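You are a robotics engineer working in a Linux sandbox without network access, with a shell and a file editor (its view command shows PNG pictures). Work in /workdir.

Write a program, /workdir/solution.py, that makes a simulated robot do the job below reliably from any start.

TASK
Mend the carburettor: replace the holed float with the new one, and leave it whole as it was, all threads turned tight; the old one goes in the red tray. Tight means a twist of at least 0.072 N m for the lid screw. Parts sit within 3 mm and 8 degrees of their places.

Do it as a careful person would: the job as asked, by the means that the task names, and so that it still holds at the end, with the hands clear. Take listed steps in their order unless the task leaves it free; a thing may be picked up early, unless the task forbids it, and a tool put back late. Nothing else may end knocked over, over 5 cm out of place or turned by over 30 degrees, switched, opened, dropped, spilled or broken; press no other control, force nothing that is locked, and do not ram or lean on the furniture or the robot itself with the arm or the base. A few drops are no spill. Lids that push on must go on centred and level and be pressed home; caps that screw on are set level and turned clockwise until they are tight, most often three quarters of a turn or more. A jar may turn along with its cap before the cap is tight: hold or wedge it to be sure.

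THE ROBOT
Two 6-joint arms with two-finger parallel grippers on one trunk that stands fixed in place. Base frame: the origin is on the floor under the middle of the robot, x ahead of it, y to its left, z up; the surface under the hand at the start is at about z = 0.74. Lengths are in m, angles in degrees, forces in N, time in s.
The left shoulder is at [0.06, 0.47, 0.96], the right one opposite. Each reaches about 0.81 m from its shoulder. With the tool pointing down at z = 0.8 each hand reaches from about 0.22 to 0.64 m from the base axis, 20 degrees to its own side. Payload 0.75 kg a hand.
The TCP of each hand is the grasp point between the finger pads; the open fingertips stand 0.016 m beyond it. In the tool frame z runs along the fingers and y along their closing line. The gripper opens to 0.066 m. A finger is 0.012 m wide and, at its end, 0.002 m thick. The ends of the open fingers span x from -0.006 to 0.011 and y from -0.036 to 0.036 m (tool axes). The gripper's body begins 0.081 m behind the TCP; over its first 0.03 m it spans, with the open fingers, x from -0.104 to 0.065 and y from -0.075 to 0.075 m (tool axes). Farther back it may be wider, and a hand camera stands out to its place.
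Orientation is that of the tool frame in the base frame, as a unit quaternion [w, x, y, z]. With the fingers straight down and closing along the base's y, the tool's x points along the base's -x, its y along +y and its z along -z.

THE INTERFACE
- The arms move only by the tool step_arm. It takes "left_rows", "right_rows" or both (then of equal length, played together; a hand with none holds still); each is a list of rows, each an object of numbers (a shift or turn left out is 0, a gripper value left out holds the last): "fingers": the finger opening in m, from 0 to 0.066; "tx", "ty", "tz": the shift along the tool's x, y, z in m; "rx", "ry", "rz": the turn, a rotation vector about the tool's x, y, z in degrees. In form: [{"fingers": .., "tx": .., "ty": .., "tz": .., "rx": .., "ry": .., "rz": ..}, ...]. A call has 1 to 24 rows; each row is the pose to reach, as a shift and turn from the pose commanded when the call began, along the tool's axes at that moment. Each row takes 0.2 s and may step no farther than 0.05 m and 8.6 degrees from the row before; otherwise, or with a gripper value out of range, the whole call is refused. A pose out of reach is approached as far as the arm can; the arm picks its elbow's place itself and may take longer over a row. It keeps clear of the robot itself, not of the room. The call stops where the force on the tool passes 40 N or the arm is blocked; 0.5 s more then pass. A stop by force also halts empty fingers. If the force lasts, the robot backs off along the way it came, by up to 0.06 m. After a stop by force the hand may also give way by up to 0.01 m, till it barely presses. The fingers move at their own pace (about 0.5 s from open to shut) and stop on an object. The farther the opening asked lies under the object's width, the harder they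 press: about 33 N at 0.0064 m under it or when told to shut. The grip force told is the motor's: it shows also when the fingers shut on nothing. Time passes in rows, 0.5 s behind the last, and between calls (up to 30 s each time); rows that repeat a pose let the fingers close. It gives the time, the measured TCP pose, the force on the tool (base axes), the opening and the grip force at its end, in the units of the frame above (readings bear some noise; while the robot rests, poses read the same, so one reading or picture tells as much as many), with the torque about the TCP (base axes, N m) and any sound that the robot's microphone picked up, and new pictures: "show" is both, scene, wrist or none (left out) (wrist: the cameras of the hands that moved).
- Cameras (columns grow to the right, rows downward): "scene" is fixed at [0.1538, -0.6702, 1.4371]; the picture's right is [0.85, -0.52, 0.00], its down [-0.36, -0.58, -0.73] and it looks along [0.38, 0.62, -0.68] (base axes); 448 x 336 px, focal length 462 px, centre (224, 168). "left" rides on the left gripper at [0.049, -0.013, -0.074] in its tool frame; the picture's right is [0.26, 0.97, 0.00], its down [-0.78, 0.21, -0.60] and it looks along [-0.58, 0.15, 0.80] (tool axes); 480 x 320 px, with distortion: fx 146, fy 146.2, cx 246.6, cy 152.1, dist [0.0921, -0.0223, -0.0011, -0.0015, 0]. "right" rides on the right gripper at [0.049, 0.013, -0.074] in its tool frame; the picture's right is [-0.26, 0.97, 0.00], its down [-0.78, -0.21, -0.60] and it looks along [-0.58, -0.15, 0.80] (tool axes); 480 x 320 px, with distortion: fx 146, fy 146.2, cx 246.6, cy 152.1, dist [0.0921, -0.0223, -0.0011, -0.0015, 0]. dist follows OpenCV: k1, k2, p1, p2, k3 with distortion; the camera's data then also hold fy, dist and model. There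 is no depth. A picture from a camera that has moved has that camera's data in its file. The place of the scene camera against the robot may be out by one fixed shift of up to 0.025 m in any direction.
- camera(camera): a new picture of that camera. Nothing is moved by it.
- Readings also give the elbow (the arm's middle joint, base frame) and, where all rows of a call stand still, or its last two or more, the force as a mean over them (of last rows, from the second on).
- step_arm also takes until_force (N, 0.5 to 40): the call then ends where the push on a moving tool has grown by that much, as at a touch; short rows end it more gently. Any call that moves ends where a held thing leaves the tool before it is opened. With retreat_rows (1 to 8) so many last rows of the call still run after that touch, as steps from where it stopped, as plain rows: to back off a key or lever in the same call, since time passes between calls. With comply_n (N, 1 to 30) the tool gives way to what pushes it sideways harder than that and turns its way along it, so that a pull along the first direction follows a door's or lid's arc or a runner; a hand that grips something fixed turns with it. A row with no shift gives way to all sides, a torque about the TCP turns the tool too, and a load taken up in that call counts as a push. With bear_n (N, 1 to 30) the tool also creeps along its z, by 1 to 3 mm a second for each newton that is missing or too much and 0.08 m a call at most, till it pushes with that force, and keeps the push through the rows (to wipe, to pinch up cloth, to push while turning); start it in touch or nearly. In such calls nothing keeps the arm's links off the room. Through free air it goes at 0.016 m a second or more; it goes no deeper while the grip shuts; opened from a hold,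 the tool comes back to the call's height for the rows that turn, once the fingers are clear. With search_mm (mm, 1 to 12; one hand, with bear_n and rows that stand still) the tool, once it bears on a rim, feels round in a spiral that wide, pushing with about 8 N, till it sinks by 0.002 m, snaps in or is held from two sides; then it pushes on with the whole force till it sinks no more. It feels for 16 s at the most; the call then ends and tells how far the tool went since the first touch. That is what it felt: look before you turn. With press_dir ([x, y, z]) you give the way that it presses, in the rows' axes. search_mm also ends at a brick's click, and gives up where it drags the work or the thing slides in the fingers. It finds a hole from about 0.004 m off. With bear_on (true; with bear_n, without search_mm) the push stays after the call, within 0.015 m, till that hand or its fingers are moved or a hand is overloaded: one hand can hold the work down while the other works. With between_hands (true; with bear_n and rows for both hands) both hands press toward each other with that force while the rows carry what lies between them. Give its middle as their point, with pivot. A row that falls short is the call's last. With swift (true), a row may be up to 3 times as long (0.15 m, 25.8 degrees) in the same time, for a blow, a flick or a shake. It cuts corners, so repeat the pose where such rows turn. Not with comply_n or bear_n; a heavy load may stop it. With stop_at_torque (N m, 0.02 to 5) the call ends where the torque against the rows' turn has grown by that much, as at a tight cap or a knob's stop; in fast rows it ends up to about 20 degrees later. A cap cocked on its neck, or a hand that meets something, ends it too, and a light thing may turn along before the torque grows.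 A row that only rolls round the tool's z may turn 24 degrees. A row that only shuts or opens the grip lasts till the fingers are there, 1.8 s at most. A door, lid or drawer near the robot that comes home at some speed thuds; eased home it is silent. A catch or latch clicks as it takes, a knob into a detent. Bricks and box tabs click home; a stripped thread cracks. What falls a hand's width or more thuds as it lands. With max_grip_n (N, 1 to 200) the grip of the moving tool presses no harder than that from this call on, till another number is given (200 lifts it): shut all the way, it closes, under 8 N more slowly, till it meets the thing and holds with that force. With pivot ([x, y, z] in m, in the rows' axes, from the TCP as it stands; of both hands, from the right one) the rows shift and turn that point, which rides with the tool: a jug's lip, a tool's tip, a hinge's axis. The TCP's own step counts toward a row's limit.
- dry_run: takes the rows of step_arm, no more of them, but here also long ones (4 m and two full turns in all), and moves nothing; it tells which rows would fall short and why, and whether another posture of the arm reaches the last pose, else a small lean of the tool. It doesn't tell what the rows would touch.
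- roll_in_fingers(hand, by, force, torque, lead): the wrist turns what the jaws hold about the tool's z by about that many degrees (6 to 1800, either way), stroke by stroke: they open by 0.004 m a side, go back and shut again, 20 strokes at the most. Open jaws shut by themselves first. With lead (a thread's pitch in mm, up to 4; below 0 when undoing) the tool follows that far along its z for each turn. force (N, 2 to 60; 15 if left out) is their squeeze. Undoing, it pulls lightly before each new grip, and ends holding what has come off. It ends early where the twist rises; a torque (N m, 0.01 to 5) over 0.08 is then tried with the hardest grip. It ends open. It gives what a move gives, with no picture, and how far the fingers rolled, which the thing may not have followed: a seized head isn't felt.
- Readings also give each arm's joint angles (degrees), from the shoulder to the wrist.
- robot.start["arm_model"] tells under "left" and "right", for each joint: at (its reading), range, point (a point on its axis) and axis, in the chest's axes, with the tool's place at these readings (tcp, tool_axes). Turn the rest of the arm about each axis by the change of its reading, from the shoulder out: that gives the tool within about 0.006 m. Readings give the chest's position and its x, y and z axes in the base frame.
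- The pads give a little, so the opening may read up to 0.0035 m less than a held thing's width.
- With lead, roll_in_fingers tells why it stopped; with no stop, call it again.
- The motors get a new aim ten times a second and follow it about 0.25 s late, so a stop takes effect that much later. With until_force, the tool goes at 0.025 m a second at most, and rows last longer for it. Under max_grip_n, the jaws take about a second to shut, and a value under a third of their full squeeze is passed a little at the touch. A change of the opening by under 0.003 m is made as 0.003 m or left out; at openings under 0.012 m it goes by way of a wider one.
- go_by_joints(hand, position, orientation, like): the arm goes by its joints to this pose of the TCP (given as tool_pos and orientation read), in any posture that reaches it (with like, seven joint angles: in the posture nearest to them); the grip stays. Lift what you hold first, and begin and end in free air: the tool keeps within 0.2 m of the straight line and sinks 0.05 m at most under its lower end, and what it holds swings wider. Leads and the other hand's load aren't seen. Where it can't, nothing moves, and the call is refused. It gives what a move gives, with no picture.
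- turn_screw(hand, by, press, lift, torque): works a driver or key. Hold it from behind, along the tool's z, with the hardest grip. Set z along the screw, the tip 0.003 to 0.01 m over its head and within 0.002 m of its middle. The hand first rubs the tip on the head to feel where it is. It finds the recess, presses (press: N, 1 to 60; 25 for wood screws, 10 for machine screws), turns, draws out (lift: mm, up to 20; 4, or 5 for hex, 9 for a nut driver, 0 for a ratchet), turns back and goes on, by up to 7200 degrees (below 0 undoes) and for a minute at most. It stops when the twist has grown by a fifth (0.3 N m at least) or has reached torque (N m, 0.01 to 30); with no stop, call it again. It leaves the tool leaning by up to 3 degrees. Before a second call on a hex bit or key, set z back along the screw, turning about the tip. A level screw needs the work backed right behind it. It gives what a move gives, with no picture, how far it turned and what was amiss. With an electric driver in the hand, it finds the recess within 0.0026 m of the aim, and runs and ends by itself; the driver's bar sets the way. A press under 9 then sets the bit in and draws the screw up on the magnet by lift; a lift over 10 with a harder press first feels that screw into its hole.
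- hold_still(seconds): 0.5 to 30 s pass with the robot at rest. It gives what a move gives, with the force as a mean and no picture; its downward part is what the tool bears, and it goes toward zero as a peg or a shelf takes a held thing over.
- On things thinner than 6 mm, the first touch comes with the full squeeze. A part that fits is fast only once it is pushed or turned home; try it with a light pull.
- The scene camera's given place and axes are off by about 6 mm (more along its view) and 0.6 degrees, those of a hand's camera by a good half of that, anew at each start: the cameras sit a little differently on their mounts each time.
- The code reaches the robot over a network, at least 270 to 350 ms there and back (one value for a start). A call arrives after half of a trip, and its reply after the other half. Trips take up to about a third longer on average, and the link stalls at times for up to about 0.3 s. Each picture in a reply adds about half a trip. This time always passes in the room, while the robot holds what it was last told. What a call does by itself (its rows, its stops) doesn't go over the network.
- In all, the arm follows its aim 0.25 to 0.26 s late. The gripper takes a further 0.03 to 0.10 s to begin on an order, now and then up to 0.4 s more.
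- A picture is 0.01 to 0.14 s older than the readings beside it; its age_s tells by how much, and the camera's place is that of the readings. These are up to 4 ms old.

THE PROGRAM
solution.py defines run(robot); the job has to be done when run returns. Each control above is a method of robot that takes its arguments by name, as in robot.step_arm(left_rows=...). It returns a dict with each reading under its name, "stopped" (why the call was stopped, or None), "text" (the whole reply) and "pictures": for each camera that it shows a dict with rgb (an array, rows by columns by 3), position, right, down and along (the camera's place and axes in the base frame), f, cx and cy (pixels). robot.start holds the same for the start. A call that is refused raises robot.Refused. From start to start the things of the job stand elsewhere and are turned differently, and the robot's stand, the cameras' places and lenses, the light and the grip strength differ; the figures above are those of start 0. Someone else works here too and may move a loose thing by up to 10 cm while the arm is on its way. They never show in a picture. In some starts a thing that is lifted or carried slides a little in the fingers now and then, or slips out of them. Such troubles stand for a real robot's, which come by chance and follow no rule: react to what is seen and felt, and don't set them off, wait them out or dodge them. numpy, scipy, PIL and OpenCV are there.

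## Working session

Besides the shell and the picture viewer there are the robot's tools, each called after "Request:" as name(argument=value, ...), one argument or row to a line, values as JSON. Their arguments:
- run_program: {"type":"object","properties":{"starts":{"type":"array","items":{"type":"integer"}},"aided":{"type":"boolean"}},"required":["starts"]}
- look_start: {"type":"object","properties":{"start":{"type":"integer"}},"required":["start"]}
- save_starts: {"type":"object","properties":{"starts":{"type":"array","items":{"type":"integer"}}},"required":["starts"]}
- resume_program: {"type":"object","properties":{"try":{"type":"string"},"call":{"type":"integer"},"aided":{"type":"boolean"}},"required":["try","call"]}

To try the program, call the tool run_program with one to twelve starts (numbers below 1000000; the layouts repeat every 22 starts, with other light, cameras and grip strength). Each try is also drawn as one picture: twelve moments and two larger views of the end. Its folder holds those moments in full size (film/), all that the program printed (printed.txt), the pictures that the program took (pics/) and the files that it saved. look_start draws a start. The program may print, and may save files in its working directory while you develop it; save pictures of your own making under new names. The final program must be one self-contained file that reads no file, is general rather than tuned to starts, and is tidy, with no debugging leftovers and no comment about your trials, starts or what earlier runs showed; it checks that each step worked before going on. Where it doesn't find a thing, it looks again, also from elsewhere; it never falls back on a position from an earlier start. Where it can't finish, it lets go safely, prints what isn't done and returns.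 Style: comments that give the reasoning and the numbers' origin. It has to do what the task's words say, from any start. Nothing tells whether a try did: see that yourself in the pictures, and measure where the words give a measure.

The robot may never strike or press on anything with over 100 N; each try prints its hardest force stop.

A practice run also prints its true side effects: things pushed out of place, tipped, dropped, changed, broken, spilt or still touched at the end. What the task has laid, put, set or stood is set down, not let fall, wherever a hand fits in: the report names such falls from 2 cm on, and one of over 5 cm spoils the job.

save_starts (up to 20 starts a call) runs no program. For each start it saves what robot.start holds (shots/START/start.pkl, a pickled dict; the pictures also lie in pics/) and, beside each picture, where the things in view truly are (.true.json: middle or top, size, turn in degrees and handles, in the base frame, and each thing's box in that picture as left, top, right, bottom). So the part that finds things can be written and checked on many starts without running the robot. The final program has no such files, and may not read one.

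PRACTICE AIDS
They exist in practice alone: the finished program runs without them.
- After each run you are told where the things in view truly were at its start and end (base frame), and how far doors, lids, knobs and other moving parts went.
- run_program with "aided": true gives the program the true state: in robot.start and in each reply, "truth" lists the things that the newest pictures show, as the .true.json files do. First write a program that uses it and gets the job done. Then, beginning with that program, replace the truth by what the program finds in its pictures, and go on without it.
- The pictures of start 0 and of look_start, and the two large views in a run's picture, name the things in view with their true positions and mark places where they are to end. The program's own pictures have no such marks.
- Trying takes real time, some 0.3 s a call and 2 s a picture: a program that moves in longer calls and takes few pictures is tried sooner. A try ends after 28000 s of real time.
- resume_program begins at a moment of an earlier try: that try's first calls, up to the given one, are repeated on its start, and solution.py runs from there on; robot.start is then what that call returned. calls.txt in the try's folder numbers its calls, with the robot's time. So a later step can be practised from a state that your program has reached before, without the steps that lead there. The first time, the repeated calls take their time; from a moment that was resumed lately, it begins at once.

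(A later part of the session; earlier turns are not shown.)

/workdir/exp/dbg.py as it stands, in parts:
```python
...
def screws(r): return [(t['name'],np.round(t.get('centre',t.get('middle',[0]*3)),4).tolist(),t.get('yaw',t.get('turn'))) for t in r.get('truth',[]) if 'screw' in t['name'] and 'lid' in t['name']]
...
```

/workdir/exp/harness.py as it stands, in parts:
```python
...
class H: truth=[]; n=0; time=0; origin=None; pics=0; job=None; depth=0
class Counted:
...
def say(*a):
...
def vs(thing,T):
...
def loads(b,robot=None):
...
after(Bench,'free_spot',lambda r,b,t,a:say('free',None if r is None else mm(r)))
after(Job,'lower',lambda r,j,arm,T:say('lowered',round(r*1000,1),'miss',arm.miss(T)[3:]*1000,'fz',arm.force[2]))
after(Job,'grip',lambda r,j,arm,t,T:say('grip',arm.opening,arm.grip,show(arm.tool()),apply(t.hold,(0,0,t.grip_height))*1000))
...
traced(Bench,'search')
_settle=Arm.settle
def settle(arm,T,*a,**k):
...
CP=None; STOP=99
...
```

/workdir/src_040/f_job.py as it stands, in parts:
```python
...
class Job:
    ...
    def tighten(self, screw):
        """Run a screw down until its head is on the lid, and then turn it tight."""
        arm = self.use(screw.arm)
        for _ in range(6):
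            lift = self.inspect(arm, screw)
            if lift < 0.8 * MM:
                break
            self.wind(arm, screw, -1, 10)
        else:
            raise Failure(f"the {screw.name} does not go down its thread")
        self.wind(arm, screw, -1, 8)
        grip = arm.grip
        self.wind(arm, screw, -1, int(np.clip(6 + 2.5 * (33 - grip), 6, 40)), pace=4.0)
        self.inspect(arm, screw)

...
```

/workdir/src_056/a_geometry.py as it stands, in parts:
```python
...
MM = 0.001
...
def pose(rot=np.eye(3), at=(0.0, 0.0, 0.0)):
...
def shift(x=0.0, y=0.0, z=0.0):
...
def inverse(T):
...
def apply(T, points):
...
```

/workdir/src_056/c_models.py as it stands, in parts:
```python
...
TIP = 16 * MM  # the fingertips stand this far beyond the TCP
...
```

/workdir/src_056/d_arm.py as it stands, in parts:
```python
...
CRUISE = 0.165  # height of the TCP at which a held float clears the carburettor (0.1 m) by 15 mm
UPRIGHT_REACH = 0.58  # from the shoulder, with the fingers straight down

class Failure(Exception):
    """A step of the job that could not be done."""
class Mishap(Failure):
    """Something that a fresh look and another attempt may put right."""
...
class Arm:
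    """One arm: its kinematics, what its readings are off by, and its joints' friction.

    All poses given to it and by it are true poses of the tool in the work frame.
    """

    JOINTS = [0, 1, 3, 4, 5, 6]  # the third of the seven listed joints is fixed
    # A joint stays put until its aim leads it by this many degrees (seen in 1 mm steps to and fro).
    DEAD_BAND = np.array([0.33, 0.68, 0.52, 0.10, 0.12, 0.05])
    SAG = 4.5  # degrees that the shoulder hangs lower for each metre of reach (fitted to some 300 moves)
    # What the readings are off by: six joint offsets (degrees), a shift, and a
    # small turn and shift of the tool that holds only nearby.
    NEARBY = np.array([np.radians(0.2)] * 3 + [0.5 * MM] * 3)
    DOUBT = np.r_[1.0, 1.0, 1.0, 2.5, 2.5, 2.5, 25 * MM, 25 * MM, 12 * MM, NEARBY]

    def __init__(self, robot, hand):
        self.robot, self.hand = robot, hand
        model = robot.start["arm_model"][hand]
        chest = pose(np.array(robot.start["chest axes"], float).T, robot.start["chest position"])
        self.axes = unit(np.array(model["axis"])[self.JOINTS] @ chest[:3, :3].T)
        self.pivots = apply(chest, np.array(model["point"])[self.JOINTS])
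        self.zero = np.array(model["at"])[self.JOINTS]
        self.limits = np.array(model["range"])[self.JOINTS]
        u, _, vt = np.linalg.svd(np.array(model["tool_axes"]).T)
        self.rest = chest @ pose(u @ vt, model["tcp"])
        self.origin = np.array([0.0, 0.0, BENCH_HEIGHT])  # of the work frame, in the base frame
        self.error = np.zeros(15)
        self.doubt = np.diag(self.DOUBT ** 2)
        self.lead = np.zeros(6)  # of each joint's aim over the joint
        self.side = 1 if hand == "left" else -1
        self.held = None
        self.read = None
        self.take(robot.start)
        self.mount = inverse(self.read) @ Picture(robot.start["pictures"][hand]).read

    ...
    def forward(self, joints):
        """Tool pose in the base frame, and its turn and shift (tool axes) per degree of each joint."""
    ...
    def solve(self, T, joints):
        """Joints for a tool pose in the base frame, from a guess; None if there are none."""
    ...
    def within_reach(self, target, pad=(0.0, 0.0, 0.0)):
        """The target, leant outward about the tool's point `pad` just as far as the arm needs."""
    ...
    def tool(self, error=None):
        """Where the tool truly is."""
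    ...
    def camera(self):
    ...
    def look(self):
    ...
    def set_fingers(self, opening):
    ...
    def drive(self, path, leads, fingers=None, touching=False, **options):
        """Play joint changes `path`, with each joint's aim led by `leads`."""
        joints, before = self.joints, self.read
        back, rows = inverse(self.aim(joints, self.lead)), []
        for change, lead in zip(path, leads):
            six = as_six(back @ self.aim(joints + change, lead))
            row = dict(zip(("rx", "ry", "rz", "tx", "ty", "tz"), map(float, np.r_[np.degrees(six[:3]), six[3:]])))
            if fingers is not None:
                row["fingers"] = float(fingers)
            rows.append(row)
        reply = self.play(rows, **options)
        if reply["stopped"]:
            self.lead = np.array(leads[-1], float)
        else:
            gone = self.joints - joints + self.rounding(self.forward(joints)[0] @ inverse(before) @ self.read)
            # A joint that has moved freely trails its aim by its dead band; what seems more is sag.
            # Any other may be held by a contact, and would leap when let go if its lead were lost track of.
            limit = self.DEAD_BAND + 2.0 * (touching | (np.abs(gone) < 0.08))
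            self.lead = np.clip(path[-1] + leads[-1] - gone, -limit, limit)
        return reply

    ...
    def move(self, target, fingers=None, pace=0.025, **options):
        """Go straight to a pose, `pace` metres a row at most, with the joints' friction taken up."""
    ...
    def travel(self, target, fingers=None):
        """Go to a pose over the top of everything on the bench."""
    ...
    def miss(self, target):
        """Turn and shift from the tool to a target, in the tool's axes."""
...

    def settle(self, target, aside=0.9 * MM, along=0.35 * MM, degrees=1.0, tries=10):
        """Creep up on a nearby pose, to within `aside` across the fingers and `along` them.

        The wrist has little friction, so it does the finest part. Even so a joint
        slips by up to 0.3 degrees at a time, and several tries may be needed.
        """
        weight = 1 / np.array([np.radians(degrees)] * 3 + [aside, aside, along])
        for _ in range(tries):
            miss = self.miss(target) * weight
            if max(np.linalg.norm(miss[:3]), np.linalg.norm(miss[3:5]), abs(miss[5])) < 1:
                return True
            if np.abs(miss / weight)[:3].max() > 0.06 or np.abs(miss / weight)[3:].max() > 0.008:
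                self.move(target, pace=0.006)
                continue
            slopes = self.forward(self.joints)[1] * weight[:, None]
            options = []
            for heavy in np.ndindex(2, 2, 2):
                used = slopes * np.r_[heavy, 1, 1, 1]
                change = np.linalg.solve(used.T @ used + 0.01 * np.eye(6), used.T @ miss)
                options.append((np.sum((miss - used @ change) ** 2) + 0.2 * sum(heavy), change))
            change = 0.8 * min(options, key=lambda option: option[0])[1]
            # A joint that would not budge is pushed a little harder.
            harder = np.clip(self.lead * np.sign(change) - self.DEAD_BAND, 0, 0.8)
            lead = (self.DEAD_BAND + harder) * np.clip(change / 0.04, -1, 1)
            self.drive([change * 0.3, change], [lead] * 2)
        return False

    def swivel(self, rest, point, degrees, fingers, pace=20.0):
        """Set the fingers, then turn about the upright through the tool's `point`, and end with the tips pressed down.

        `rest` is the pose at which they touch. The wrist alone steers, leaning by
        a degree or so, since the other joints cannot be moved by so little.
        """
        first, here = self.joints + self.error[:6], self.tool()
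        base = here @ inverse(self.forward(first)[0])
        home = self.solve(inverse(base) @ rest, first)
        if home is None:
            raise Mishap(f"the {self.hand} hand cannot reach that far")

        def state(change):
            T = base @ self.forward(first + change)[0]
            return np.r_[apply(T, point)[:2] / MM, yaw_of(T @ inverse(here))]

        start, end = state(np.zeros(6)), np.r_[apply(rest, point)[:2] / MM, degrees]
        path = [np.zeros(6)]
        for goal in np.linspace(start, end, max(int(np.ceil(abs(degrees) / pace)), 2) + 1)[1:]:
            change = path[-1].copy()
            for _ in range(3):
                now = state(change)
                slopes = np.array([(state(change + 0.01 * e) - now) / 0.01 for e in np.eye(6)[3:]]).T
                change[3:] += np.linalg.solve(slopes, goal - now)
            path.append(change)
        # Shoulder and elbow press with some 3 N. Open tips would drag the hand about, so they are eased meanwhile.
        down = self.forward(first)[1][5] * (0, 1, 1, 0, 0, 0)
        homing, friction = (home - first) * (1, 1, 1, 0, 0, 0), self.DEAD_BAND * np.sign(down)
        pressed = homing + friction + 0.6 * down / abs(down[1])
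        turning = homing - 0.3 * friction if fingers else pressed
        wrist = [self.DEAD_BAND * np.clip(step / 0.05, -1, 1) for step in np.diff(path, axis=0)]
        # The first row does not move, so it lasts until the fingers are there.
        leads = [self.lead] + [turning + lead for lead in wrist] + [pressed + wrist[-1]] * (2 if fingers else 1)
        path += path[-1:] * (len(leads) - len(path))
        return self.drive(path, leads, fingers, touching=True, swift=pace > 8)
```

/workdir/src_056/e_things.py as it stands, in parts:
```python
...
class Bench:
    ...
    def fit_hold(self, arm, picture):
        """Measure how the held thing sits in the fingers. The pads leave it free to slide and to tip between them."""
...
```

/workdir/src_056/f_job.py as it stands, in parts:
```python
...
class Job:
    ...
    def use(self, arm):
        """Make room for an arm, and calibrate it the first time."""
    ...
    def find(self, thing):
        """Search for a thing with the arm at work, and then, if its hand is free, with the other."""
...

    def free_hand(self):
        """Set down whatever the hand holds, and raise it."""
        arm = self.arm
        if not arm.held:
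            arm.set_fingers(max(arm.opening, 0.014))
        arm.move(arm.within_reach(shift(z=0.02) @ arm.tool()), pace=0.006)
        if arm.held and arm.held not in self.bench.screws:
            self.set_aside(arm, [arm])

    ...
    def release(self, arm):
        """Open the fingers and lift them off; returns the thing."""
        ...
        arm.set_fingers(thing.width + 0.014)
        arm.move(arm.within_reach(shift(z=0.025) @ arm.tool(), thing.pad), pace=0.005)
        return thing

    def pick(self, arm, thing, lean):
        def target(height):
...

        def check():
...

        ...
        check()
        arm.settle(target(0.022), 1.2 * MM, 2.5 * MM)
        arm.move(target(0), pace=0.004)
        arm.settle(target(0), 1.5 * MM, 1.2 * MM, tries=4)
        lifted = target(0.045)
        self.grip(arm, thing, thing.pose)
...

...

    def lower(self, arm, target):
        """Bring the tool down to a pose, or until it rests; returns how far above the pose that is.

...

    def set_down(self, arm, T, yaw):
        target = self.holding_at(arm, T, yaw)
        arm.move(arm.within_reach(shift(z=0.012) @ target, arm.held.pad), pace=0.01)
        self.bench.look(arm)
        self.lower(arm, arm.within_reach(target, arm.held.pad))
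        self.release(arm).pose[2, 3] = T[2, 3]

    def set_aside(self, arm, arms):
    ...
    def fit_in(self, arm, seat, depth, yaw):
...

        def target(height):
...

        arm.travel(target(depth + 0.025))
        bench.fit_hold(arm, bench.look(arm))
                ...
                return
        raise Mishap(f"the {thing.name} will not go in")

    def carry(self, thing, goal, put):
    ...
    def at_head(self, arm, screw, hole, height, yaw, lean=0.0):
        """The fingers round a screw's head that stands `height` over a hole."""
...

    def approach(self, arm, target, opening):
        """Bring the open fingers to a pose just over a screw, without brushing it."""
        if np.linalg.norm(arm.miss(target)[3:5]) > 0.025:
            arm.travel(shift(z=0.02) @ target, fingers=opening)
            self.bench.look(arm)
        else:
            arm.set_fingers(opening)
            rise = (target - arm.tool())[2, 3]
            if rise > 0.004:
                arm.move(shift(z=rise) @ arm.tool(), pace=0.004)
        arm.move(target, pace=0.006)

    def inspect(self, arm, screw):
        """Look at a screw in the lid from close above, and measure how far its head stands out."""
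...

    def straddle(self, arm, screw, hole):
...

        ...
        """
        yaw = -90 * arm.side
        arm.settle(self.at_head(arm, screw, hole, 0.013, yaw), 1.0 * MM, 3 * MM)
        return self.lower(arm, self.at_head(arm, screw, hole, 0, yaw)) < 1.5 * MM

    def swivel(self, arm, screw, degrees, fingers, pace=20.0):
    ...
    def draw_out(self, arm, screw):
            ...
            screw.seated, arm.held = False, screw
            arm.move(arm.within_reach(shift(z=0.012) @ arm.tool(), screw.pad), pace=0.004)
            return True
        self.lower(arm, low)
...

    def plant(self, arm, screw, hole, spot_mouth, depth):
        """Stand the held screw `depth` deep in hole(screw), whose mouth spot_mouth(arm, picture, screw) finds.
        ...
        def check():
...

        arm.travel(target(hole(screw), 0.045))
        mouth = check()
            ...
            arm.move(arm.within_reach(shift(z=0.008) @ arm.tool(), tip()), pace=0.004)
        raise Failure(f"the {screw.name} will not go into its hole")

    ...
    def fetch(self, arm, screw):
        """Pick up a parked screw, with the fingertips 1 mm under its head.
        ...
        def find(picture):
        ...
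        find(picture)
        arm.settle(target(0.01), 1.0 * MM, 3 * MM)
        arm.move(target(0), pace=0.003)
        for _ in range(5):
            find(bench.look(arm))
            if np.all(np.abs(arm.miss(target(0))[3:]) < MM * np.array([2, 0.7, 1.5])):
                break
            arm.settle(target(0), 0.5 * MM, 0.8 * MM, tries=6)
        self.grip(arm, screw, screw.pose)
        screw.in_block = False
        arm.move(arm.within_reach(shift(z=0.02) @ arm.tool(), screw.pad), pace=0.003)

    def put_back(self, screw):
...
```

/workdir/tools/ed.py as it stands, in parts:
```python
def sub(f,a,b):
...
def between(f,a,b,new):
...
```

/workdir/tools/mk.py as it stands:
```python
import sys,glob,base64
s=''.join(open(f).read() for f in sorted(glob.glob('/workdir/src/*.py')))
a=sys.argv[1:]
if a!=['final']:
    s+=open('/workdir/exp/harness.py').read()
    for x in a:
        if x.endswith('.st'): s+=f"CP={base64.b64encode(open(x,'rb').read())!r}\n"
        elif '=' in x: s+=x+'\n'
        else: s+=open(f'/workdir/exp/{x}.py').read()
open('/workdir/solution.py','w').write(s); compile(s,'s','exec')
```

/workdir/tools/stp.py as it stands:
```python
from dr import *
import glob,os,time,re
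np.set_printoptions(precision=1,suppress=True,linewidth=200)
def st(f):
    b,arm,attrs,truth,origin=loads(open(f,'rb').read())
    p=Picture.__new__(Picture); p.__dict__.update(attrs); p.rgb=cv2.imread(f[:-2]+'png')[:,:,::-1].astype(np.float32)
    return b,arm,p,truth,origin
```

```bash
cd /workdir && cat > /tmp/e1.py <<'EOF'
from ed import *
sub('src/d_arm.py','''    # A joint stays put until its aim leads it by this many degrees (seen in 1 mm steps to and fro).
    DEAD_BAND = np.array([0.33, 0.68, 0.52, 0.10, 0.12, 0.05])
    SAG = 4.5  # degrees that the shoulder hangs lower for each metre of reach (fitted to some 300 moves)
''','''    # These two were fitted to the joints' readings in free moves.
    DEAD_BAND = np.array([0.31, 0.76, 0.38, 0.1, 0.1, 0.3])  # degrees by which its aim must lead a joint to move it
    SAG = 4.0  # degrees that the shoulder hangs lower for each metre of reach
''')
sub('src/d_arm.py','''        self.side = 1 if hand''','''        self.trails = []         # the leads so far on a steady way down
        self.side = 1 if hand''')
sub('src/d_arm.py','''        joints, before = self.joints, self.read
''','''        joints, before, self.trails = self.joints, self.read, []
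''')
between('src/d_arm.py','    def settle(self','    def swivel(','''    def change_to(self, target):
        """What the joints have to turn by to reach a nearby pose."""
        first = self.joints + self.error[:6]
        joints = self.solve(self.forward(first)[0] @ inverse(self.tool()) @ target, first)
        if joints is None:
            raise Mishap(f"the {self.hand} hand cannot reach that far")
        return joints - first

    def sink(self, target, stir=False):
        """Come down to a pose, some 5 mm at a time, or until blocked; returns how far above it the tool stays.

        Any move ends about 1 mm off at random, as the joints stick and slip, and a small
        correction only throws the dice anew. But on a steady way down friction keeps
        pulling the same way, so the lead that it takes can be averaged.
        With `stir`, the wrist makes the fingertips circle by about 1 mm, so that a tip finds its hole.
        """
        top, pitching = (self.tool() - target)[2, 3], [1, 2, 4]
        for height in np.linspace(top, 0, max(round(top / 0.005), 1) + 1)[1:]:
            change, slopes = self.change_to(shift(z=height) @ target), self.forward(self.joints)[1][2:5]
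            if abs(change[0]) < self.DEAD_BAND[0]:  # too little for the waist, so the wrist leans instead
                change[[3, 5]] += np.linalg.lstsq(slopes[:, [3, 5]], slopes[:, 0] * change[0], rcond=None)[0]
                change[0] = 0
            trails, lead = self.trails, self.DEAD_BAND * np.clip(change / 0.04, -1, 1)
            if trails:
                lead[pitching] = np.mean(trails, 0)
            path = np.outer((0.3, 0.6, 0.85, 1), change)
            if stir:
                shares = np.arange(1, 25) / 24
                circle = np.c_[np.cos(8 * np.pi * shares), np.sin(8 * np.pi * shares)]
                path = np.outer(shares, change)
                path[:, 3:5] += STIR * circle * np.minimum(2 * np.sin(np.pi * shares), 1)[:, None]
            self.drive(path, [lead] * len(path), touching=True)
            lag = (self.tool() - target)[2, 3] - height
            self.trails = trails if trails and lag > 1.5 * MM else trails + [self.lead[pitching]]
            if lag > 0.004 and trails:
                break
        return lag + height

''')
sub('src/d_arm.py','''        base = here @ inverse(self.forward(first)[0])
        home = self.solve(inverse(base) @ rest, first)
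        if home is None:
            raise Mishap(f"the {self.hand} hand cannot reach that far")
''','''        base = here @ inverse(self.forward(first)[0])
''')
sub('src/d_arm.py','(home - first) * (1, 1, 1, 0, 0, 0)','self.change_to(rest) * (1, 1, 1, 0, 0, 0)')
sub('src/d_arm.py','''UPRIGHT_REACH =''','''STIR = 0.45
UPRIGHT_REACH =''')
f='src/f_job.py'
sub(f,'''        arm.settle(target(0.022), 1.2 * MM, 2.5 * MM)
        arm.move(target(0), pace=0.004)
        arm.settle(target(0), 1.5 * MM, 1.2 * MM, tries=4)
''','''        if np.linalg.norm(arm.miss(target(0.028))[3:5]) > 0.004:
            arm.move(target(0.028), pace=0.006)
        arm.sink(target(0))
''')
between(f,'    def lower(self','    def set_down(','''    def lower(self, arm, target, stir=False):
        """Bring the tool down to a pose, or until it rests; returns how far above the pose that is.

        The arm is soft, so aiming 3 mm too deep presses with only a few newtons.
        """
        for beyond in (0.003, 0.005):
            height = arm.sink(shift(z=-beyond) @ target, stir) - beyond
            if not 1.5 * MM < height < 4 * MM:
                break
        return height

''')
sub(f,'''        arm.move(arm.within_reach(shift(z=0.012) @ target, arm.held.pad), pace=0.01)''','''        arm.move(arm.within_reach(shift(z=0.014) @ target, arm.held.pad), pace=0.01)''')
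between(f,'''        arm.travel(target(depth + 0.025))''','''                self.release(arm)
                thing.pose, thing''','''        arm.travel(target(depth + 0.03))
        for _ in range(4):
            bench.fit_hold(arm, bench.look(arm))
            arm.move(target(depth + 0.024), pace=0.006)
            arm.sink(target(depth + 0.01))
            picture = bench.look(arm)
            bench.fit_hold(arm, picture)
            if picture.located and self.lower(arm, target(0)) < 2.5 * MM + depth / 20:
''')
sub(f,'''                return
        raise Mishap(f"the {thing.name} will not go in")''','''                return
            self.rise(arm, target(depth + 0.03)[2, 3] - arm.tool()[2, 3])
        raise Mishap(f"the {thing.name} will not go in")''')
sub(f,'''    def free_hand(self):''','''    def rise(self, arm, height):
        """Raise the fingertips straight up."""
        arm.move(arm.within_reach(shift(z=height) @ arm.tool(), (0, 0, TIP)), pace=0.005)

    def free_hand(self):''')
sub(f,'''        arm.move(arm.within_reach(shift(z=0.02) @ arm.tool()), pace=0.006)
''','''        self.rise(arm, 0.02)
''')
sub(f,'''        arm.move(arm.within_reach(shift(z=0.025) @ arm.tool(), thing.pad), pace=0.005)
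''','''        self.rise(arm, 0.025)
''')
sub(f,'''            arm.move(arm.within_reach(shift(z=0.012) @ arm.tool(), screw.pad), pace=0.004)
''','''            self.rise(arm, 0.012)
''')
sub(f,'''        arm.move(arm.within_reach(shift(z=0.02) @ arm.tool(), screw.pad), pace=0.003)
''','''        self.rise(arm, 0.02)
''')
sub(f,'''        yaw = -90 * arm.side
        arm.settle(self.at_head(arm, screw, hole, 0.013, yaw), 1.0 * MM, 3 * MM)
        return self.lower(arm, self.at_head(arm, screw, hole, 0, yaw)) < 1.5 * MM
''','''        return self.lower(arm, self.at_head(arm, screw, hole, 0, -90 * arm.side)) < 1.5 * MM
''')
between(f,'    def approach(self','    def inspect(','''    def approach(self, arm, target, opening):
        """Bring the open fingers down to a pose just over a screw, without brushing it."""
        above = arm.within_reach(shift(z=0.01) @ target, (0, 0, TIP))
        if np.linalg.norm(arm.miss(target)[3:5]) > 0.025:
            arm.travel(arm.within_reach(shift(z=0.012) @ above), fingers=opening)
            self.bench.look(arm)
        else:
            arm.set_fingers(opening)
            self.rise(arm, (above - arm.tool())[2, 3] + 0.005)
        arm.move(above, pace=0.006)
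        arm.sink(target)

''')
between(f,'''        arm.travel(target(hole(screw), 0.045))''','''        raise Failure(f"the {screw.name} will not go into''','''        arm.travel(target(hole(screw), 0.04))
        # The pads fix the screw's tip crosswise, but along them it may have tipped unseen.
        for aside in MM * np.array([0, 0, 1.5, -1.5, 0, 3, -3, 1.5, -1.5, 0, 4.5, -4.5]):
            mouth = check()
            arm.move(target(mouth, 0.022, aside), pace=0.006)
            arm.sink(target(mouth, 0.012, aside))
            mouth = check()
            arm.sink(target(mouth, 0.002, aside))
            if arm.sink(target(mouth, -0.0045, aside), stir=STIR > 0) < 2.6 * MM:
                if np.linalg.norm((hole(screw) - mouth)[:2, 3]) > 1.5 * MM:
                    # The shank draws a turned lid back until the tip is over the thread.
                    arm.move(target(hole(screw), -0.003, aside), pace=0.002, touching=True)
                if self.lower(arm, target(hole(screw), -depth, aside), stir=STIR > 0) < 2 * MM:
                    self.release(arm).pose = None
                    return
            self.rise(arm, 0.03)
''')
sub(f,'''        arm.settle(target(0.01), 1.0 * MM, 3 * MM)
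        arm.move(target(0), pace=0.003)
        for _ in range(5):
            find(bench.look(arm))
            if np.all(np.abs(arm.miss(target(0))[3:]) < MM * np.array([2, 0.7, 1.5])):
                break
            arm.settle(target(0), 0.5 * MM, 0.8 * MM, tries=6)
''','''        for _ in range(6):
            arm.sink(target(0))
            find(bench.look(arm))
            if np.all(np.abs(arm.miss(target(0))[3:]) < MM * np.array([2, 0.7, 1.5])):
                break
''')
between('exp/harness.py','_settle=Arm.settle','CP=None','''_sink=Arm.sink
def sink(arm,T,stir=False):
    n=H.n; r=_sink(arm,T,stir)
    p=apply(arm.held.hold,(0,0,-arm.held.foot)) if arm.held else (0,0,TIP)
    say('sink',H.n-n,'stir' if stir else '','to z',round(apply(T,p)[2]*1000,1),'off',(apply(arm.tool(),p)-apply(T,p))*1000,'deg',np.degrees(arm.miss(T)[:3]),'fz',arm.force[2])
    return r
Arm.sink=sink
''')
sub('exp/harness.py',"lambda r,j,arm,T:say('lowered'","lambda r,j,arm,T,stir=0:say('lowered'")
EOF
./py /tmp/e1.py
cat > exp/pk.py <<'EOF'

# repeated plant attempts without release
class Again(Exception): pass
def run(robot):
    global STIR
    robot=Counted(robot); job,k0,H.n,H.origin=loads(base64.b64decode(CP),robot); H.job=job
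    for a in job.arms: a.trails=[]
    b=job.bench; s=b.screws[1]; arm=job.use(s.arm); job.fetch(arm,s)
    def no(arm): raise Again()
    job.release=no
    for k in range(NPK):
        STIR=STIRS[k%len(STIRS)]; n=H.n
        try: job.plant(arm,s,b.lid_hole,b.spot_lid_hole,.006)
        except Again:
            arm.robot.camera(camera=arm.hand)
            say('RES',STIR,H.n-n,vs(s,arm.tool()@s.hold),vs(b.lid,b.lid.pose)[-16:]); job.rise(arm,.03)
EOF
python tools/mk.py runs/056_start3/cp07_397.st NPK=12 "STIRS=(.45,0)" pk
```

```text
(no output)
```

Request:
resume_program(
  try="056_start3",
  call=397,
  aided=true,
)

```text
start 3: the program crashed; ended at 1040 s after 133 calls; force stops 0; side effects: none; picture: runs/060_start3/film.png
truly, at the start (base frame, m): new float middle [0.51, 0.106, 0.766], turned 136.0 degrees; float chamber lid middle [0.433, -0.04, 0.821], turned -90.0 degrees; lid screw middle [0.433, -0.009, 0.806], turned -90.0 degrees; lid screw middle [0.433, -0.071, 0.806], turned -90.0 degrees; red tray top [0.378, 0.084, 0.744], turned -126.0 degrees; cross screwdriver middle [0.326, -0.198, 0.755], turned 76.0 degrees; screw block middle [0.455, -0.192, 0.746], turned -90.0 degrees; red tray middle [0.378, 0.084, 0.751], turned 54.0 degrees; finned head middle [0.348, -0.4, 0.755], turned -90.0 degrees; new barrel middle [0.506, -0.415, 0.778], turned -90.0 degrees; carburettor leaflet middle [0.684, -0.105, 0.873], turned -89.0 degrees; brass washer middle [0.328, -0.51, 0.757], turned -90.0 degrees; head nut middle [0.276, -0.51, 0.754], turned -90.0 degrees
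truly, at the end (base frame, m): new float middle [0.433, -0.041, 0.795], turned 118.0 degrees; float chamber lid middle [0.433, -0.04, 0.821], turned -89.0 degrees; lid screw middle [0.433, -0.009, 0.81], turned 29.0 degrees; lid screw middle [0.454, -0.209, 0.752], turned 66.0 degrees; holed float middle [0.377, 0.087, 0.77], turned -77.0 degrees; red tray top [0.378, 0.084, 0.744], turned -126.0 degrees; red tray middle [0.378, 0.084, 0.751], turned 54.0 degrees; screw block middle [0.453, -0.192, 0.746], turned -89.0 degrees; cross screwdriver middle [0.326, -0.198, 0.755], turned 76.0 degrees; carburettor leaflet middle [0.684, -0.105, 0.873], turned -89.0 degrees; finned head middle [0.348, -0.4, 0.755], turned -90.0 degrees; new barrel middle [0.506, -0.415, 0.778], turned -90.0 degrees
530 !! None stopped in row 6 (right hand): the held thing left the tool; the commanded pose is now the measured one
Traceback (most recent call last):
  File "solution.py", line 1882, in run
    try: job.plant(arm,s,b.lid_hole,b.spot_lid_hole,.006)
         ~~~~~~~~~^^^^^^^^^^^^^^^^^^^^^^^^^^^^^^^^^^^^^^^
  File "solution.py", line 1770, in w
    try: return g(s,*a,**k)
                ~^^^^^^^^^^
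  File "solution.py", line 1574, in plant
    self.release(arm).pose = None
    ~~~~~~~~~~~~^^^^^
  File "solution.py", line 1878, in no
    def no(arm): raise Again()
                 ^^^^^^^^^^^^^
<run_path>.Again

During handling of the above exception, another exception occurred:

Traceback (most recent call last):
  File "solution.py", line 1885, in run
    say('RES',STIR,H.n-n,vs(s,arm.tool()@s.hold),vs(b.lid,b.lid.pose)[-16:]); job.rise(arm,.03)
                                                                              ~~~~~~~~^^^^^^^^^
  File "solution.py", line 1263, in rise
    arm.move(arm.within_reach(shift(z=height) @ arm.tool(), (0, 0, TIP)), pace=0.005)
    ~~~~~~~~^^^^^^^^^^^^^^^^^^^^^^^^^^^^^^^^^^^^^^^^^^^^^^^^^^^^^^^^^^^^^^^^^^^^^^^^^
  File "solution.py", line 789, in move
    return self.drive(path, np.vstack([leads[:1], leads]), fingers, **options)
           ~~~~~~~~~~^^^^^^^^^^^^^^^^^^^^^^^^^^^^^^^^^^^^^^^^^^^^^^^^^^^^^^^^^
  File "solution.py", line 1862, in drive
    r=_drive(arm,path,leads,fingers,touching,**k)
  File "solution.py", line 752, in drive
    reply = self.play(rows, **options)
  File "solution.py", line 731, in play
    raise Mishap(f"the {thing.name} slipped out of the fingers")
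<run_path>.Mishap: the left screw slipped out of the fingers
```

```bash
cd /workdir && grep -v " look " runs/060_start3/log.txt | cut -c1-150
```

```text
 397      0  > fetch right left screw
 401    815   spot True screw block est [  19.2 -153.6    7.1] y91 t0 ERR [-0.8 -0.6  1.1] true y-89 t0
 403    817   spot True screw block est [  19.3 -153.8    6.4] y91 t0 ERR [-0.7 -0.8  0.4] true y-89 t0
 403    817   screw True [ 3.6  0.5 31.2] left screw est [  17.9 -137.1   11.9] y91 t0 ERR [-1.1 -2.1  0.9] true y20 t0
 407    825   sink 4  to z 13.7 off [0.9 0.7 1.7] deg [-0.4  0.1  0.2] fz 1.6
 408    825   screw True [ 3.8  1.1 15. ] left screw est [  17.8 -137.5   11.9] y91 t0 ERR [-1.2 -2.5  0.9] true y20 t0
 409    828   sink 1  to z 13.7 off [2.2 2.  1. ] deg [-0.7  0.4  0. ] fz 0.8
 410    828   screw True [ 4.4  2.  14.5] left screw est [  17.8 -137.2   11.9] y91 t0 ERR [-1.2 -2.2  0.9] true y20 t0
 411    830   sink 1  to z 13.7 off [-0.2 -0.2  0.9] deg [-0.2 -0.1  0. ] fz 2.6
 412    830   screw True [ 3.  -0.1 14.4] left screw est [  17.6 -137.6   11.9] y91 t0 ERR [-1.4 -2.6  0.9] true y20 t0
 413    832   grip 0.0078 33.2 [  17.3 -134.7   30.7] yaw 90 lean 0.3 [ 2.9  0.  12.4]
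 414    835  > plant right left screw   0.006
 418    842   hold [ 2.5  0.  14.4] left screw est [ -1.   30.6 100.2] y91 t1 ERR [ 1.  -0.4 -0.8] true y19 t1
 418    842   mouth [ 0.1 31.  69. ]  81.] y-0 t0 ERR [0. 0. 0.] true y-90 t0 -0.1
 420    846   sink 1  to z 81.0 off [ 0.3  0.2 -0.7] deg [-0.  -0.1 -0.3] fz -2.1
 421    846   hold [ 2.3  0.  14.4] left screw est [ 0.2 31.5 86.6] y91 t0 ERR [ 0.2 -0.5  0.6] true y19 t1
 421    846   mouth [-0.1 31.  69. ] . 81.] y0 t0 ERR [0. 0. 0.] true y-90 t0 0.2
 423    850   sink 2  to z 71.0 off [-0.4  0.2  4.8] deg [-0.1  0.2 -0.2] fz -1.8
 424    856   sink 1 stir to z 64.5 off [ 0.6 -0.1 11.2] deg [-0.3  0.1 -0. ] fz -2.3
 426    859   hold [ 2.5  0.  14.4] left screw est [  1.1  31.4 113.5] y91 t1 ERR [ 1.1 -0.6 -0.5] true y20 t1
 426    859   mouth [ 0.1 31.  69. ]  81.] y-0 t0 ERR [0. 0. 0.] true y-90 t0 -0.1
 428    864   sink 1  to z 81.0 off [-1.1 -0.  -2.3] deg [ 0.6 -0.6 -0.2] fz 1.5
 429    864   hold [ 2.9  0.  14.4] left screw est [-0.3 30.5 85.4] y91 t1 ERR [ 0.7 -1.5  0.4] true y19 t1
 429    864   mouth [ 0.1 31.  69. ]  81.] y-0 t0 ERR [0. 0. 0.] true y-90 t0 -0.1
 430    866   sink 1  to z 71.0 off [-1.9 -1.9 -5.9] deg [ 0.5 -0.3  0.1] fz 2.6
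 431    872   sink 1 stir to z 64.5 off [ 0.2 -1.7 -2.6] deg [-0.1  0.1 -0.3] fz -0.2
 432    878   sink 1 stir to z 60.0 off [ 1.  -0.7  1.9] deg [ 0.   0.6 -0.1] fz 2.7
 432    878   lowered -1.0 miss [-1.  1. -1.] fz 2.7
 433    878  RES 0.45 19 left screw est [ 1.  30.2 69.2] y91 t1 ERR [ 1.  -0.8 -0.8] true y20 t0 0.] true y-90 t0
 434    881  > plant right left screw   0.006
 438    886   hold [ 1.9  0.  14.4] left screw est [-1.8 29.8 96. ] y91 t1 ERR [ 0.2 -0.2 -1. ] true y19 t1
 438    886   mouth [-0.3 31.  69. ] 1.] y1 t0 ERR [ 0. -1.  0.] true y-90 t0 0.5
 442    894   sink 3  to z 81.0 off [ 0.8  0.8 16.2] deg [-0.5  0.5 -0.2] fz -1.1
 443    894   hold [ 2.9  0.  14.4] left screw est [  0.4  30.5 104.5] y91 t1 ERR [ 0.4 -1.5  0.5] true y34 t0
 443    894   mouth [ 0.2 31.  69. ] .] y-0 t0 ERR [ 0. -1.  0.] true y-90 t0 -0.4
 444    896   sink 1  to z 71.0 off [ 1.1  1.8 35.3] deg [-0.7  1.2  0.2] fz -0.2
 445    898   sink 1  to z 64.5 off [ 2.6  2.2 54.8] deg [-1.4  1.5 -0.3] fz -1.0
 447    901   hold [ 2.9  0.  14.4] left screw est [  4.5  35.1 149.6] y91 t4 ERR [ 0.5 -0.9  0.6] true y34 t4
 447    901   mouth [-0.3 31.  69. ] 1.] y1 t0 ERR [ 0. -1.  0.] true y-90 t0 0.5
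 450    908   sink 2  to z 81.0 off [ -1.4  -2.1 -10.2] deg [ 0.3 -0.8 -0.3] fz 0.5
 451    908   hold [ 2.7  0.  14.4] left screw est [-1.6 29.2 78.2] y91 t1 ERR [ 0.4 -0.8  1.2] true y34 t1
 451    908   mouth [ 6.  30.4 69. ] ] y-11 t0 ERR [ 0. -1.  0.] true y-90 t0 -11.2
 452    911   sink 1  to z 71.0 off [-0.1  0.3  6.1] deg [-0.1  0.2 -0.1] fz 0.7
 453    912   sink 1  to z 64.5 off [ 0.2  0.3 15. ] deg [-0.1  0.1  0.2] fz 0.6
 455    915   hold [ 2.9  0.  14.4] left screw est [  4.   27.5 107.1] y91 t0 ERR [ 0.  -0.5  1.1] true y34 t1
 455    915   mouth [ 0.2 31.  69. ] .] y-0 t0 ERR [ 0. -1.  0.] true y-90 t0 -0.4
 460    925   sink 4  to z 81.0 off [-0.2  0.   4.3] deg [-0.4 -0.1  0.4] fz -0.3
 461    925   hold [ 2.9  0.  14.4] left screw est [ 0.  32.5 92.6] y92 t0 ERR [ 0.  -1.5  0.6] true y34 t1
 461    925   mouth [-0.3 31.  69. ] 1.] y1 t0 ERR [ 0. -1.  0.] true y-90 t0 0.5
 463    929   sink 2  to z 71.0 off [ 1.4  1.2 19.5] deg [-0.8  0.7  0.1] fz -0.6
 464    931   sink 1  to z 64.5 off [ 0.9  2.1 33.7] deg [-0.8  1.  -0.1] fz 0.5
 466    933   hold [ 3.1  0.  14.4] left screw est [ -0.8  33.8 118.7] y91 t1 ERR [ 0.2 -1.2  0.7] true y34 t1
 466    933   mouth [-0.4 31.  69. ] 1.] y1 t0 ERR [ 0. -1.  0.] true y-90 t0 0.8
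 468    938   sink 1  to z 81.0 off [ 0.1  1.  10.3] deg [-0.   0.6  0.1] fz -2.3
 469    938   hold [ 2.9  0.  14.4] left screw est [-0.5 30.8 98.7] y91 t1 ERR [ 0.5 -1.2  0.7] true y34 t0
 469    938   mouth [-0.3 31.  69. ] 1.] y1 t0 ERR [ 0. -1.  0.] true y-90 t0 0.5
 473    946   sink 4  to z 71.0 off [-0.1 -0.1  1. ] deg [ 0.1  0.1 -0. ] fz -1.8
 474    947   sink 1  to z 64.5 off [0.8 1.1 6.4] deg [-0.3  0.5  0.1] fz -0.6
 476    950   hold [ 2.9  0.  14.4] left screw est [  2.2  31.6 117.8] y91 t1 ERR [ 0.2 -1.4  0.8] true y33 t1
 476    950   mouth [-0.1 31.  69. ] 1.] y0 t0 ERR [ 0. -1.  0.] true y-90 t0 0.2
 478    955   sink 1  to z 81.0 off [-0.6 -0.5 -6.8] deg [ 0.1 -0.5 -0.1] fz -1.5
 479    955   hold [ 3.1  0.  14.4] left screw est [-0.6 30.6 81.6] y91 t1 ERR [ 0.4 -1.4  0.6] true y33 t1
 479    955   mouth [-0.4 31.  69. ] 1.] y1 t0 ERR [ 0. -1.  0.] true y-90 t0 0.8
 480    957   sink 1  to z 71.0 off [-1.  -1.2  0.7] deg [-0.1 -0.2  0.3] fz -1.9
 481    959   sink 1  to z 64.5 off [-0.4 -0.1  8.9] deg [-0.4  0.1  0.2] fz -1.1
 483    962   hold [ 2.9  0.  14.4] left screw est [ -1.6  29.8 106.5] y92 t0 ERR [ 0.4 -1.2  0.5] true y33 t1
 483    962   mouth [ 0.1 31.  69. ] .] y-0 t0 ERR [ 0. -1.  0.] true y-89 t0 -0.1
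 486    968   sink 2  to z 81.0 off [ 0.   0.8 14.3] deg [-0.4  0.2 -0. ] fz 0.5
 487    968   hold [ 2.9  0.  14.4] left screw est [ -0.1  34.4 102.4] y91 t0 ERR [-0.1 -1.6  0.4] true y33 t0
 487    968   mouth [-0.6 31.  69. ] 1.] y1 t0 ERR [ 0. -1.  0.] true y-89 t0 1.1
 488    970   sink 1  to z 71.0 off [-0.4 -0.2 24.4] deg [0.1 0.  0.1] fz -1.8
 491    976   sink 3  to z 64.5 off [ 0.5  0.2 20.5] deg [-0.  -0.1 -0.3] fz -1.2
 493    978   hold [ 2.9  0.  14.4] left screw est [ -1.5  33.1 113. ] y91 t1 ERR [ 0.5 -0.9  1. ] true y33 t1
 493    978   mouth [-0.3 31.  69. ] 1.] y1 t0 ERR [ 0. -1.  0.] true y-89 t0 0.5
 495    983   sink 1  to z 81.0 off [-1.1 -1.2 -2. ] deg [ 0.2 -0.3 -0.4] fz -1.2
 496    983   hold [ 3.1  0.  14.4] left screw est [-1.2 26.7 86. ] y91 t0 ERR [-0.2 -1.3  1. ] true y32 t1
 496    983   mouth [-0.3 31.  69. ] 1.] y1 t0 ERR [ 0. -1.  0.] true y-89 t0 0.5
 497    985   sink 1  to z 71.0 off [ 0.9  1.3 14.3] deg [-0.1  0.4  0.1] fz -1.4
 499    989   sink 2  to z 64.5 off [ 0.1 -0.  14.7] deg [-0.1  0.2  0.2] fz -1.4
 501    992   hold [ 2.9  0.  14.4] left screw est [ -0.5  27.4 113.3] y91 t0 ERR [ 0.5 -0.6  1.3] true y33 t1
 501    992   mouth [ 0.1 31.  69. ] .] y-0 t0 ERR [ 0. -1.  0.] true y-89 t0 -0.1
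 504    998   sink 2  to z 81.0 off [ 0.   1.  -1.7] deg [0.2 0.1 0.1] fz -1.8
 505    998   hold [ 2.9  0.  14.4] left screw est [-0.1 33.5 86.6] y91 t0 ERR [-0.1 -1.5  0.6] true y33 t0
 505    998   mouth [-0.6 31.  69. ] 1.] y1 t0 ERR [ 0. -1.  0.] true y-89 t0 1.1
 507   1002   sink 2  to z 71.0 off [-0.4 -0.   0.1] deg [0.2 0.2 0. ] fz -1.5
 508   1004   sink 1  to z 64.5 off [0.1 0.8 6.4] deg [-0.1  0.5  0. ] fz 2.7
 510   1006   hold [ 2.9  0.  14.4] left screw est [ -1.   33.4 107.8] y91 t1 ERR [-0.  -0.6  0.8] true y32 t0
 510   1006   mouth [-0.6 31.  69. ] 1.] y1 t0 ERR [ 0. -1.  0.] true y-89 t0 1.1
 513   1013   sink 2  to z 81.0 off [ 0.  -1.1 -1.6] deg [ 0.  -0.1  0.1] fz -1.0
 514   1013   hold [ 3.1  0.  14.4] left screw est [-0.3 28.4 86.8] y91 t0 ERR [ 0.7 -1.6  0.8] true y32 t1
 514   1013   mouth [-0.1 31.  69. ] 1.] y0 t0 ERR [ 0. -1.  0.] true y-89 t0 0.2
 516   1017   sink 2  to z 71.0 off [ 0.2 -0.2  4.7] deg [-0.3  0.6 -0. ] fz -1.0
 517   1018   sink 1  to z 64.5 off [ 0.8  0.9 14.8] deg [-0.5  0.8  0. ] fz 0.1
 519   1021   hold [ 2.9  0.  14.4] left screw est [  1.3  30.2 118.9] y91 t1 ERR [ 0.3 -0.8  0.9] true y32 t1
 519   1021   mouth [-0.6 31.  69. ] 1.] y1 t0 ERR [ 0. -1.  0.] true y-89 t0 1.1
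 523   1030   sink 3  to z 81.0 off [ 0.2 -0.5 -1.8] deg [ 0.1 -0.6 -0. ] fz 0.0
 524   1030   hold [ 3.1  0.  14.4] left screw est [-0.8 30.3 85.9] y91 t1 ERR [ 0.2 -1.7  0.9] true y32 t1
 524   1030   mouth [-0.1 31.  69. ] 1.] y0 t0 ERR [ 0. -1.  0.] true y-89 t0 0.2
 526   1034   sink 2  to z 71.0 off [-0.1 -1.9 -7.2] deg [ 0.  -0.9 -0. ] fz -1.6
 527   1035   sink 1  to z 64.5 off [-0.2 -2.  -0.8] deg [-0.2 -0.5 -0.1] fz -1.0
 528   1037   sink 1  to z 60.0 off [-0.1 -1.8  3.6] deg [-0.4 -0.4 -0.1] fz 4.9
 528   1037   lowered 0.6 miss [-1.6 -0.2  0.6] fz 4.9
 529   1037  RES 0 95 left screw est [-0.1 29.2 70.9] y91 t1 ERR [-0.1 -1.8  0.9] true y29 t0 0.] true y-89 t0
 530   1040  !! None stopped in row 6 (right hand): the held thing left the tool; the commanded pose is now the measured one
```

```bash
cd /workdir && cat tools/dd.py; ./py tools/dd.py 060_start3 418 447 "(0,31,69)" "(3,0,26)"
```

```text
from stp import *
import sys
D=drives(sys.argv[1]); o=np.array(eval(sys.argv[4])); pt=np.array(eval(sys.argv[5]))/1000
for d in D:
    if int(sys.argv[2])<=d['n']<=int(sys.argv[3]):
        p1=apply(d['T1'],pt)*1000-o
        print(re.sub(r'\s+',' ',' '.join(map(str,(d['n'],len(d['path']),'T'*bool(d['touch']),'l0',d['lead'][:3],'w',d['path'][-1][:5],'L',d['leads'][-1][:3],'g',d['gone'][:5],'p',p1,'fz',d['f'][2])))))
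419 4 l0 [-0.3 -0.8 0.4] w [-0. -3.2 6.8 -0.1 -4.6] L [-0.1 -0.8 0.4] g [ 0. -2. 5.7 -0.1 -4.2] p [-0.2 -1.1 15. ] fz -1.6
420 4 T l0 [-0.1 -0.8 0.4] w [ 0. -1.3 3.1 0. -2.4] L [ 0. -0.8 0.4] g [ 0. -0.9 2.3 0. -1.9] p [ 0.4 -0.3 11.4] fz -2.1
422 4 T l0 [-0. -1.2 1.2] w [ 0. -0.8 2.4 -0. -1.7] L [ 0. -1.2 1.2] g [ 0. -1.4 3.6 0. -2.5] p [-0.4 -0.9 5.7] fz -0.9
423 4 T l0 [-0. -0.7 -0. ] w [ 0. 0.7 -0.8 -0.1 0.2] L [ 0. -0.9 0.6] g [0. 0. 0. 0. 0.] p [-0.5 -0.6 7. ] fz -1.8
424 24 T l0 [-0. -0.1 -0.2] w [ 0. 0.7 -0.3 -0.1 -0.2] L [ 0. -0.9 0.6] g [ 0. 0.1 -0.3 -0.1 0.1] p [ 0.5 -0.8 6.9] fz -2.3
425 10 l0 [ 0. -0.4 0.5] w [ 0. 0.7 -7. -0. 6.4] L [ 0. 0.8 -0.4] g [ 0. 0.2 -6.2 0. 5.7] p [ 1. -0.1 37.4] fz -0.2
427 6 l0 [ 0. 0.8 -0.4] w [-0. 0.4 2.2 0.2 -2. ] L [-0.1 0.8 0.4] g [ 0. 0.3 2.9 0.4 -2. ] p [-2.6 -1.8 19. ] fz -0.6
428 4 T l0 [-0.1 0.8 -0.4] w [ 0. 0.4 0.6 -0.3 -1.5] L [0. 0.8 0.4] g [ 0. 2.1 -2.4 -0.1 0.6] p [-1. -0.6 9.8] fz 1.5
430 4 T l0 [ 0. -1. 2.4] w [ 0. -1.9 5.2 0. -4.1] L [ 0. -1. 2.4] g [ 0. -2.2 6.8 0. -5. ] p [-1.8 -2.1 -3.8] fz 2.6
431 24 T l0 [ 0. -0.8 0.8] w [ 0. 0.4 -0.7 -0. -0.2] L [ 0. -0.9 1.6] g [-0.1 -0.3 1.2 -0.1 -1.5] p [ 0.3 -1.9 -6.9] fz -0.2
432 24 T l0 [ 0.1 -0.2 -0.4] w [ 0. 1.1 -1.8 0.4 0.9] L [ 0. -0.6 0.9] g [-0.1 -0.1 0.2 0.3 -0.4] p [ 1. -0.9 -6.9] fz 2.7
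434 10 l0 [ 0.1 0.5 -1. ] w [ 0. -0.4 -4.9 -0. 5.3] L [ 0. 0.8 -0.4] g [ 0. -0.2 -4.2 -0.1 5.5] p [-1.4 -3.9 17.4] fz 1.0
435 6 l0 [ 0. 0.6 -0.4] w [ 0. -2.3 -5.5 -0. 5.8] L [ 0.1 0.8 -0.4] g [ 0. -1.2 -7.1 -0.1 6.6] p [-0.5 -3.1 67.4] fz 1.6
436 4 l0 [ 0.1 -0.3 0.4] w [ 0.2 0.5 -1.5 -0.1 0.1] L [ 0.3 0.8 -0.4] g [ 0.2 2.7 -4.9 -0.2 2.3] p [-0.6 -1. 64.3] fz 0.7
437 4 l0 [ 0.3 -0.8 0.4] w [-0.1 1. 2.7 0.2 -2.8] L [-0.3 0.8 0.4] g [-0.1 1.1 6.4 0.2 -5.5] p [-1.4 -2.3 19.9] fz 0.9
439 4 l0 [-0.3 0.6 -0.4] w [ 0. -1.9 3.4 -0.2 -2.6] L [ 0.1 -0.8 0.4] g [ 0. 0.1 -2.2 -0.1 1.1] p [ 0.6 0.2 30.9] fz -1.6
440 4 T l0 [ 0.1 -2.7 0.4] w [ 0. -1.8 4.4 -0. -2.6] L [ 0. -0.8 0.4] g [ 0. -0.5 6.5 0. -4.3] p [-2.7 -4.8 1.9] fz -0.3
441 4 T l0 [ 0. -2.1 -1.7] w [ 0. -1.8 -0.1 0.1 0.2] L [ 0. -2.1 -1.7] g [ 0. -2.3 1.3 0. -0.3] p [-1.7 -3.3 18.8] fz 0.0
442 4 T l0 [-0. -1.6 -2.4] w [ 0. 0.3 -0.2 0. -0.6] L [ 0. -1.9 -2. ] g [ 0. -0.6 -0.6 0. 0. ] p [ 0.5 -0.4 28.3] fz -1.1
444 4 T l0 [-0. -0.9 -1.7] w [ 0. 2.3 -3.6 0.1 2.1] L [ 0. -1.9 -2. ] g [ 0. 0.1 -2. 0.2 1.3] p [ 1.3 1.6 37.4] fz -0.2
445 4 T l0 [ 0. 0.3 -2.4] w [ 0. 2.7 -4.3 -0.1 3. ] L [ 0. -1.9 -2. ] g [ 0. 0. -2.6 -0.3 2. ] p [ 2.8 2. 50.5] fz -1.0
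446 9 l0 [-0. 0.8 -2.4] w [ 0. -3.3 0.8 -0. 0.5] L [ 0. -0.8 -0.4] g [ 0. -2.8 1.4 0. -0.8] p [ 5. 4.3 73.5] fz -0.4
```

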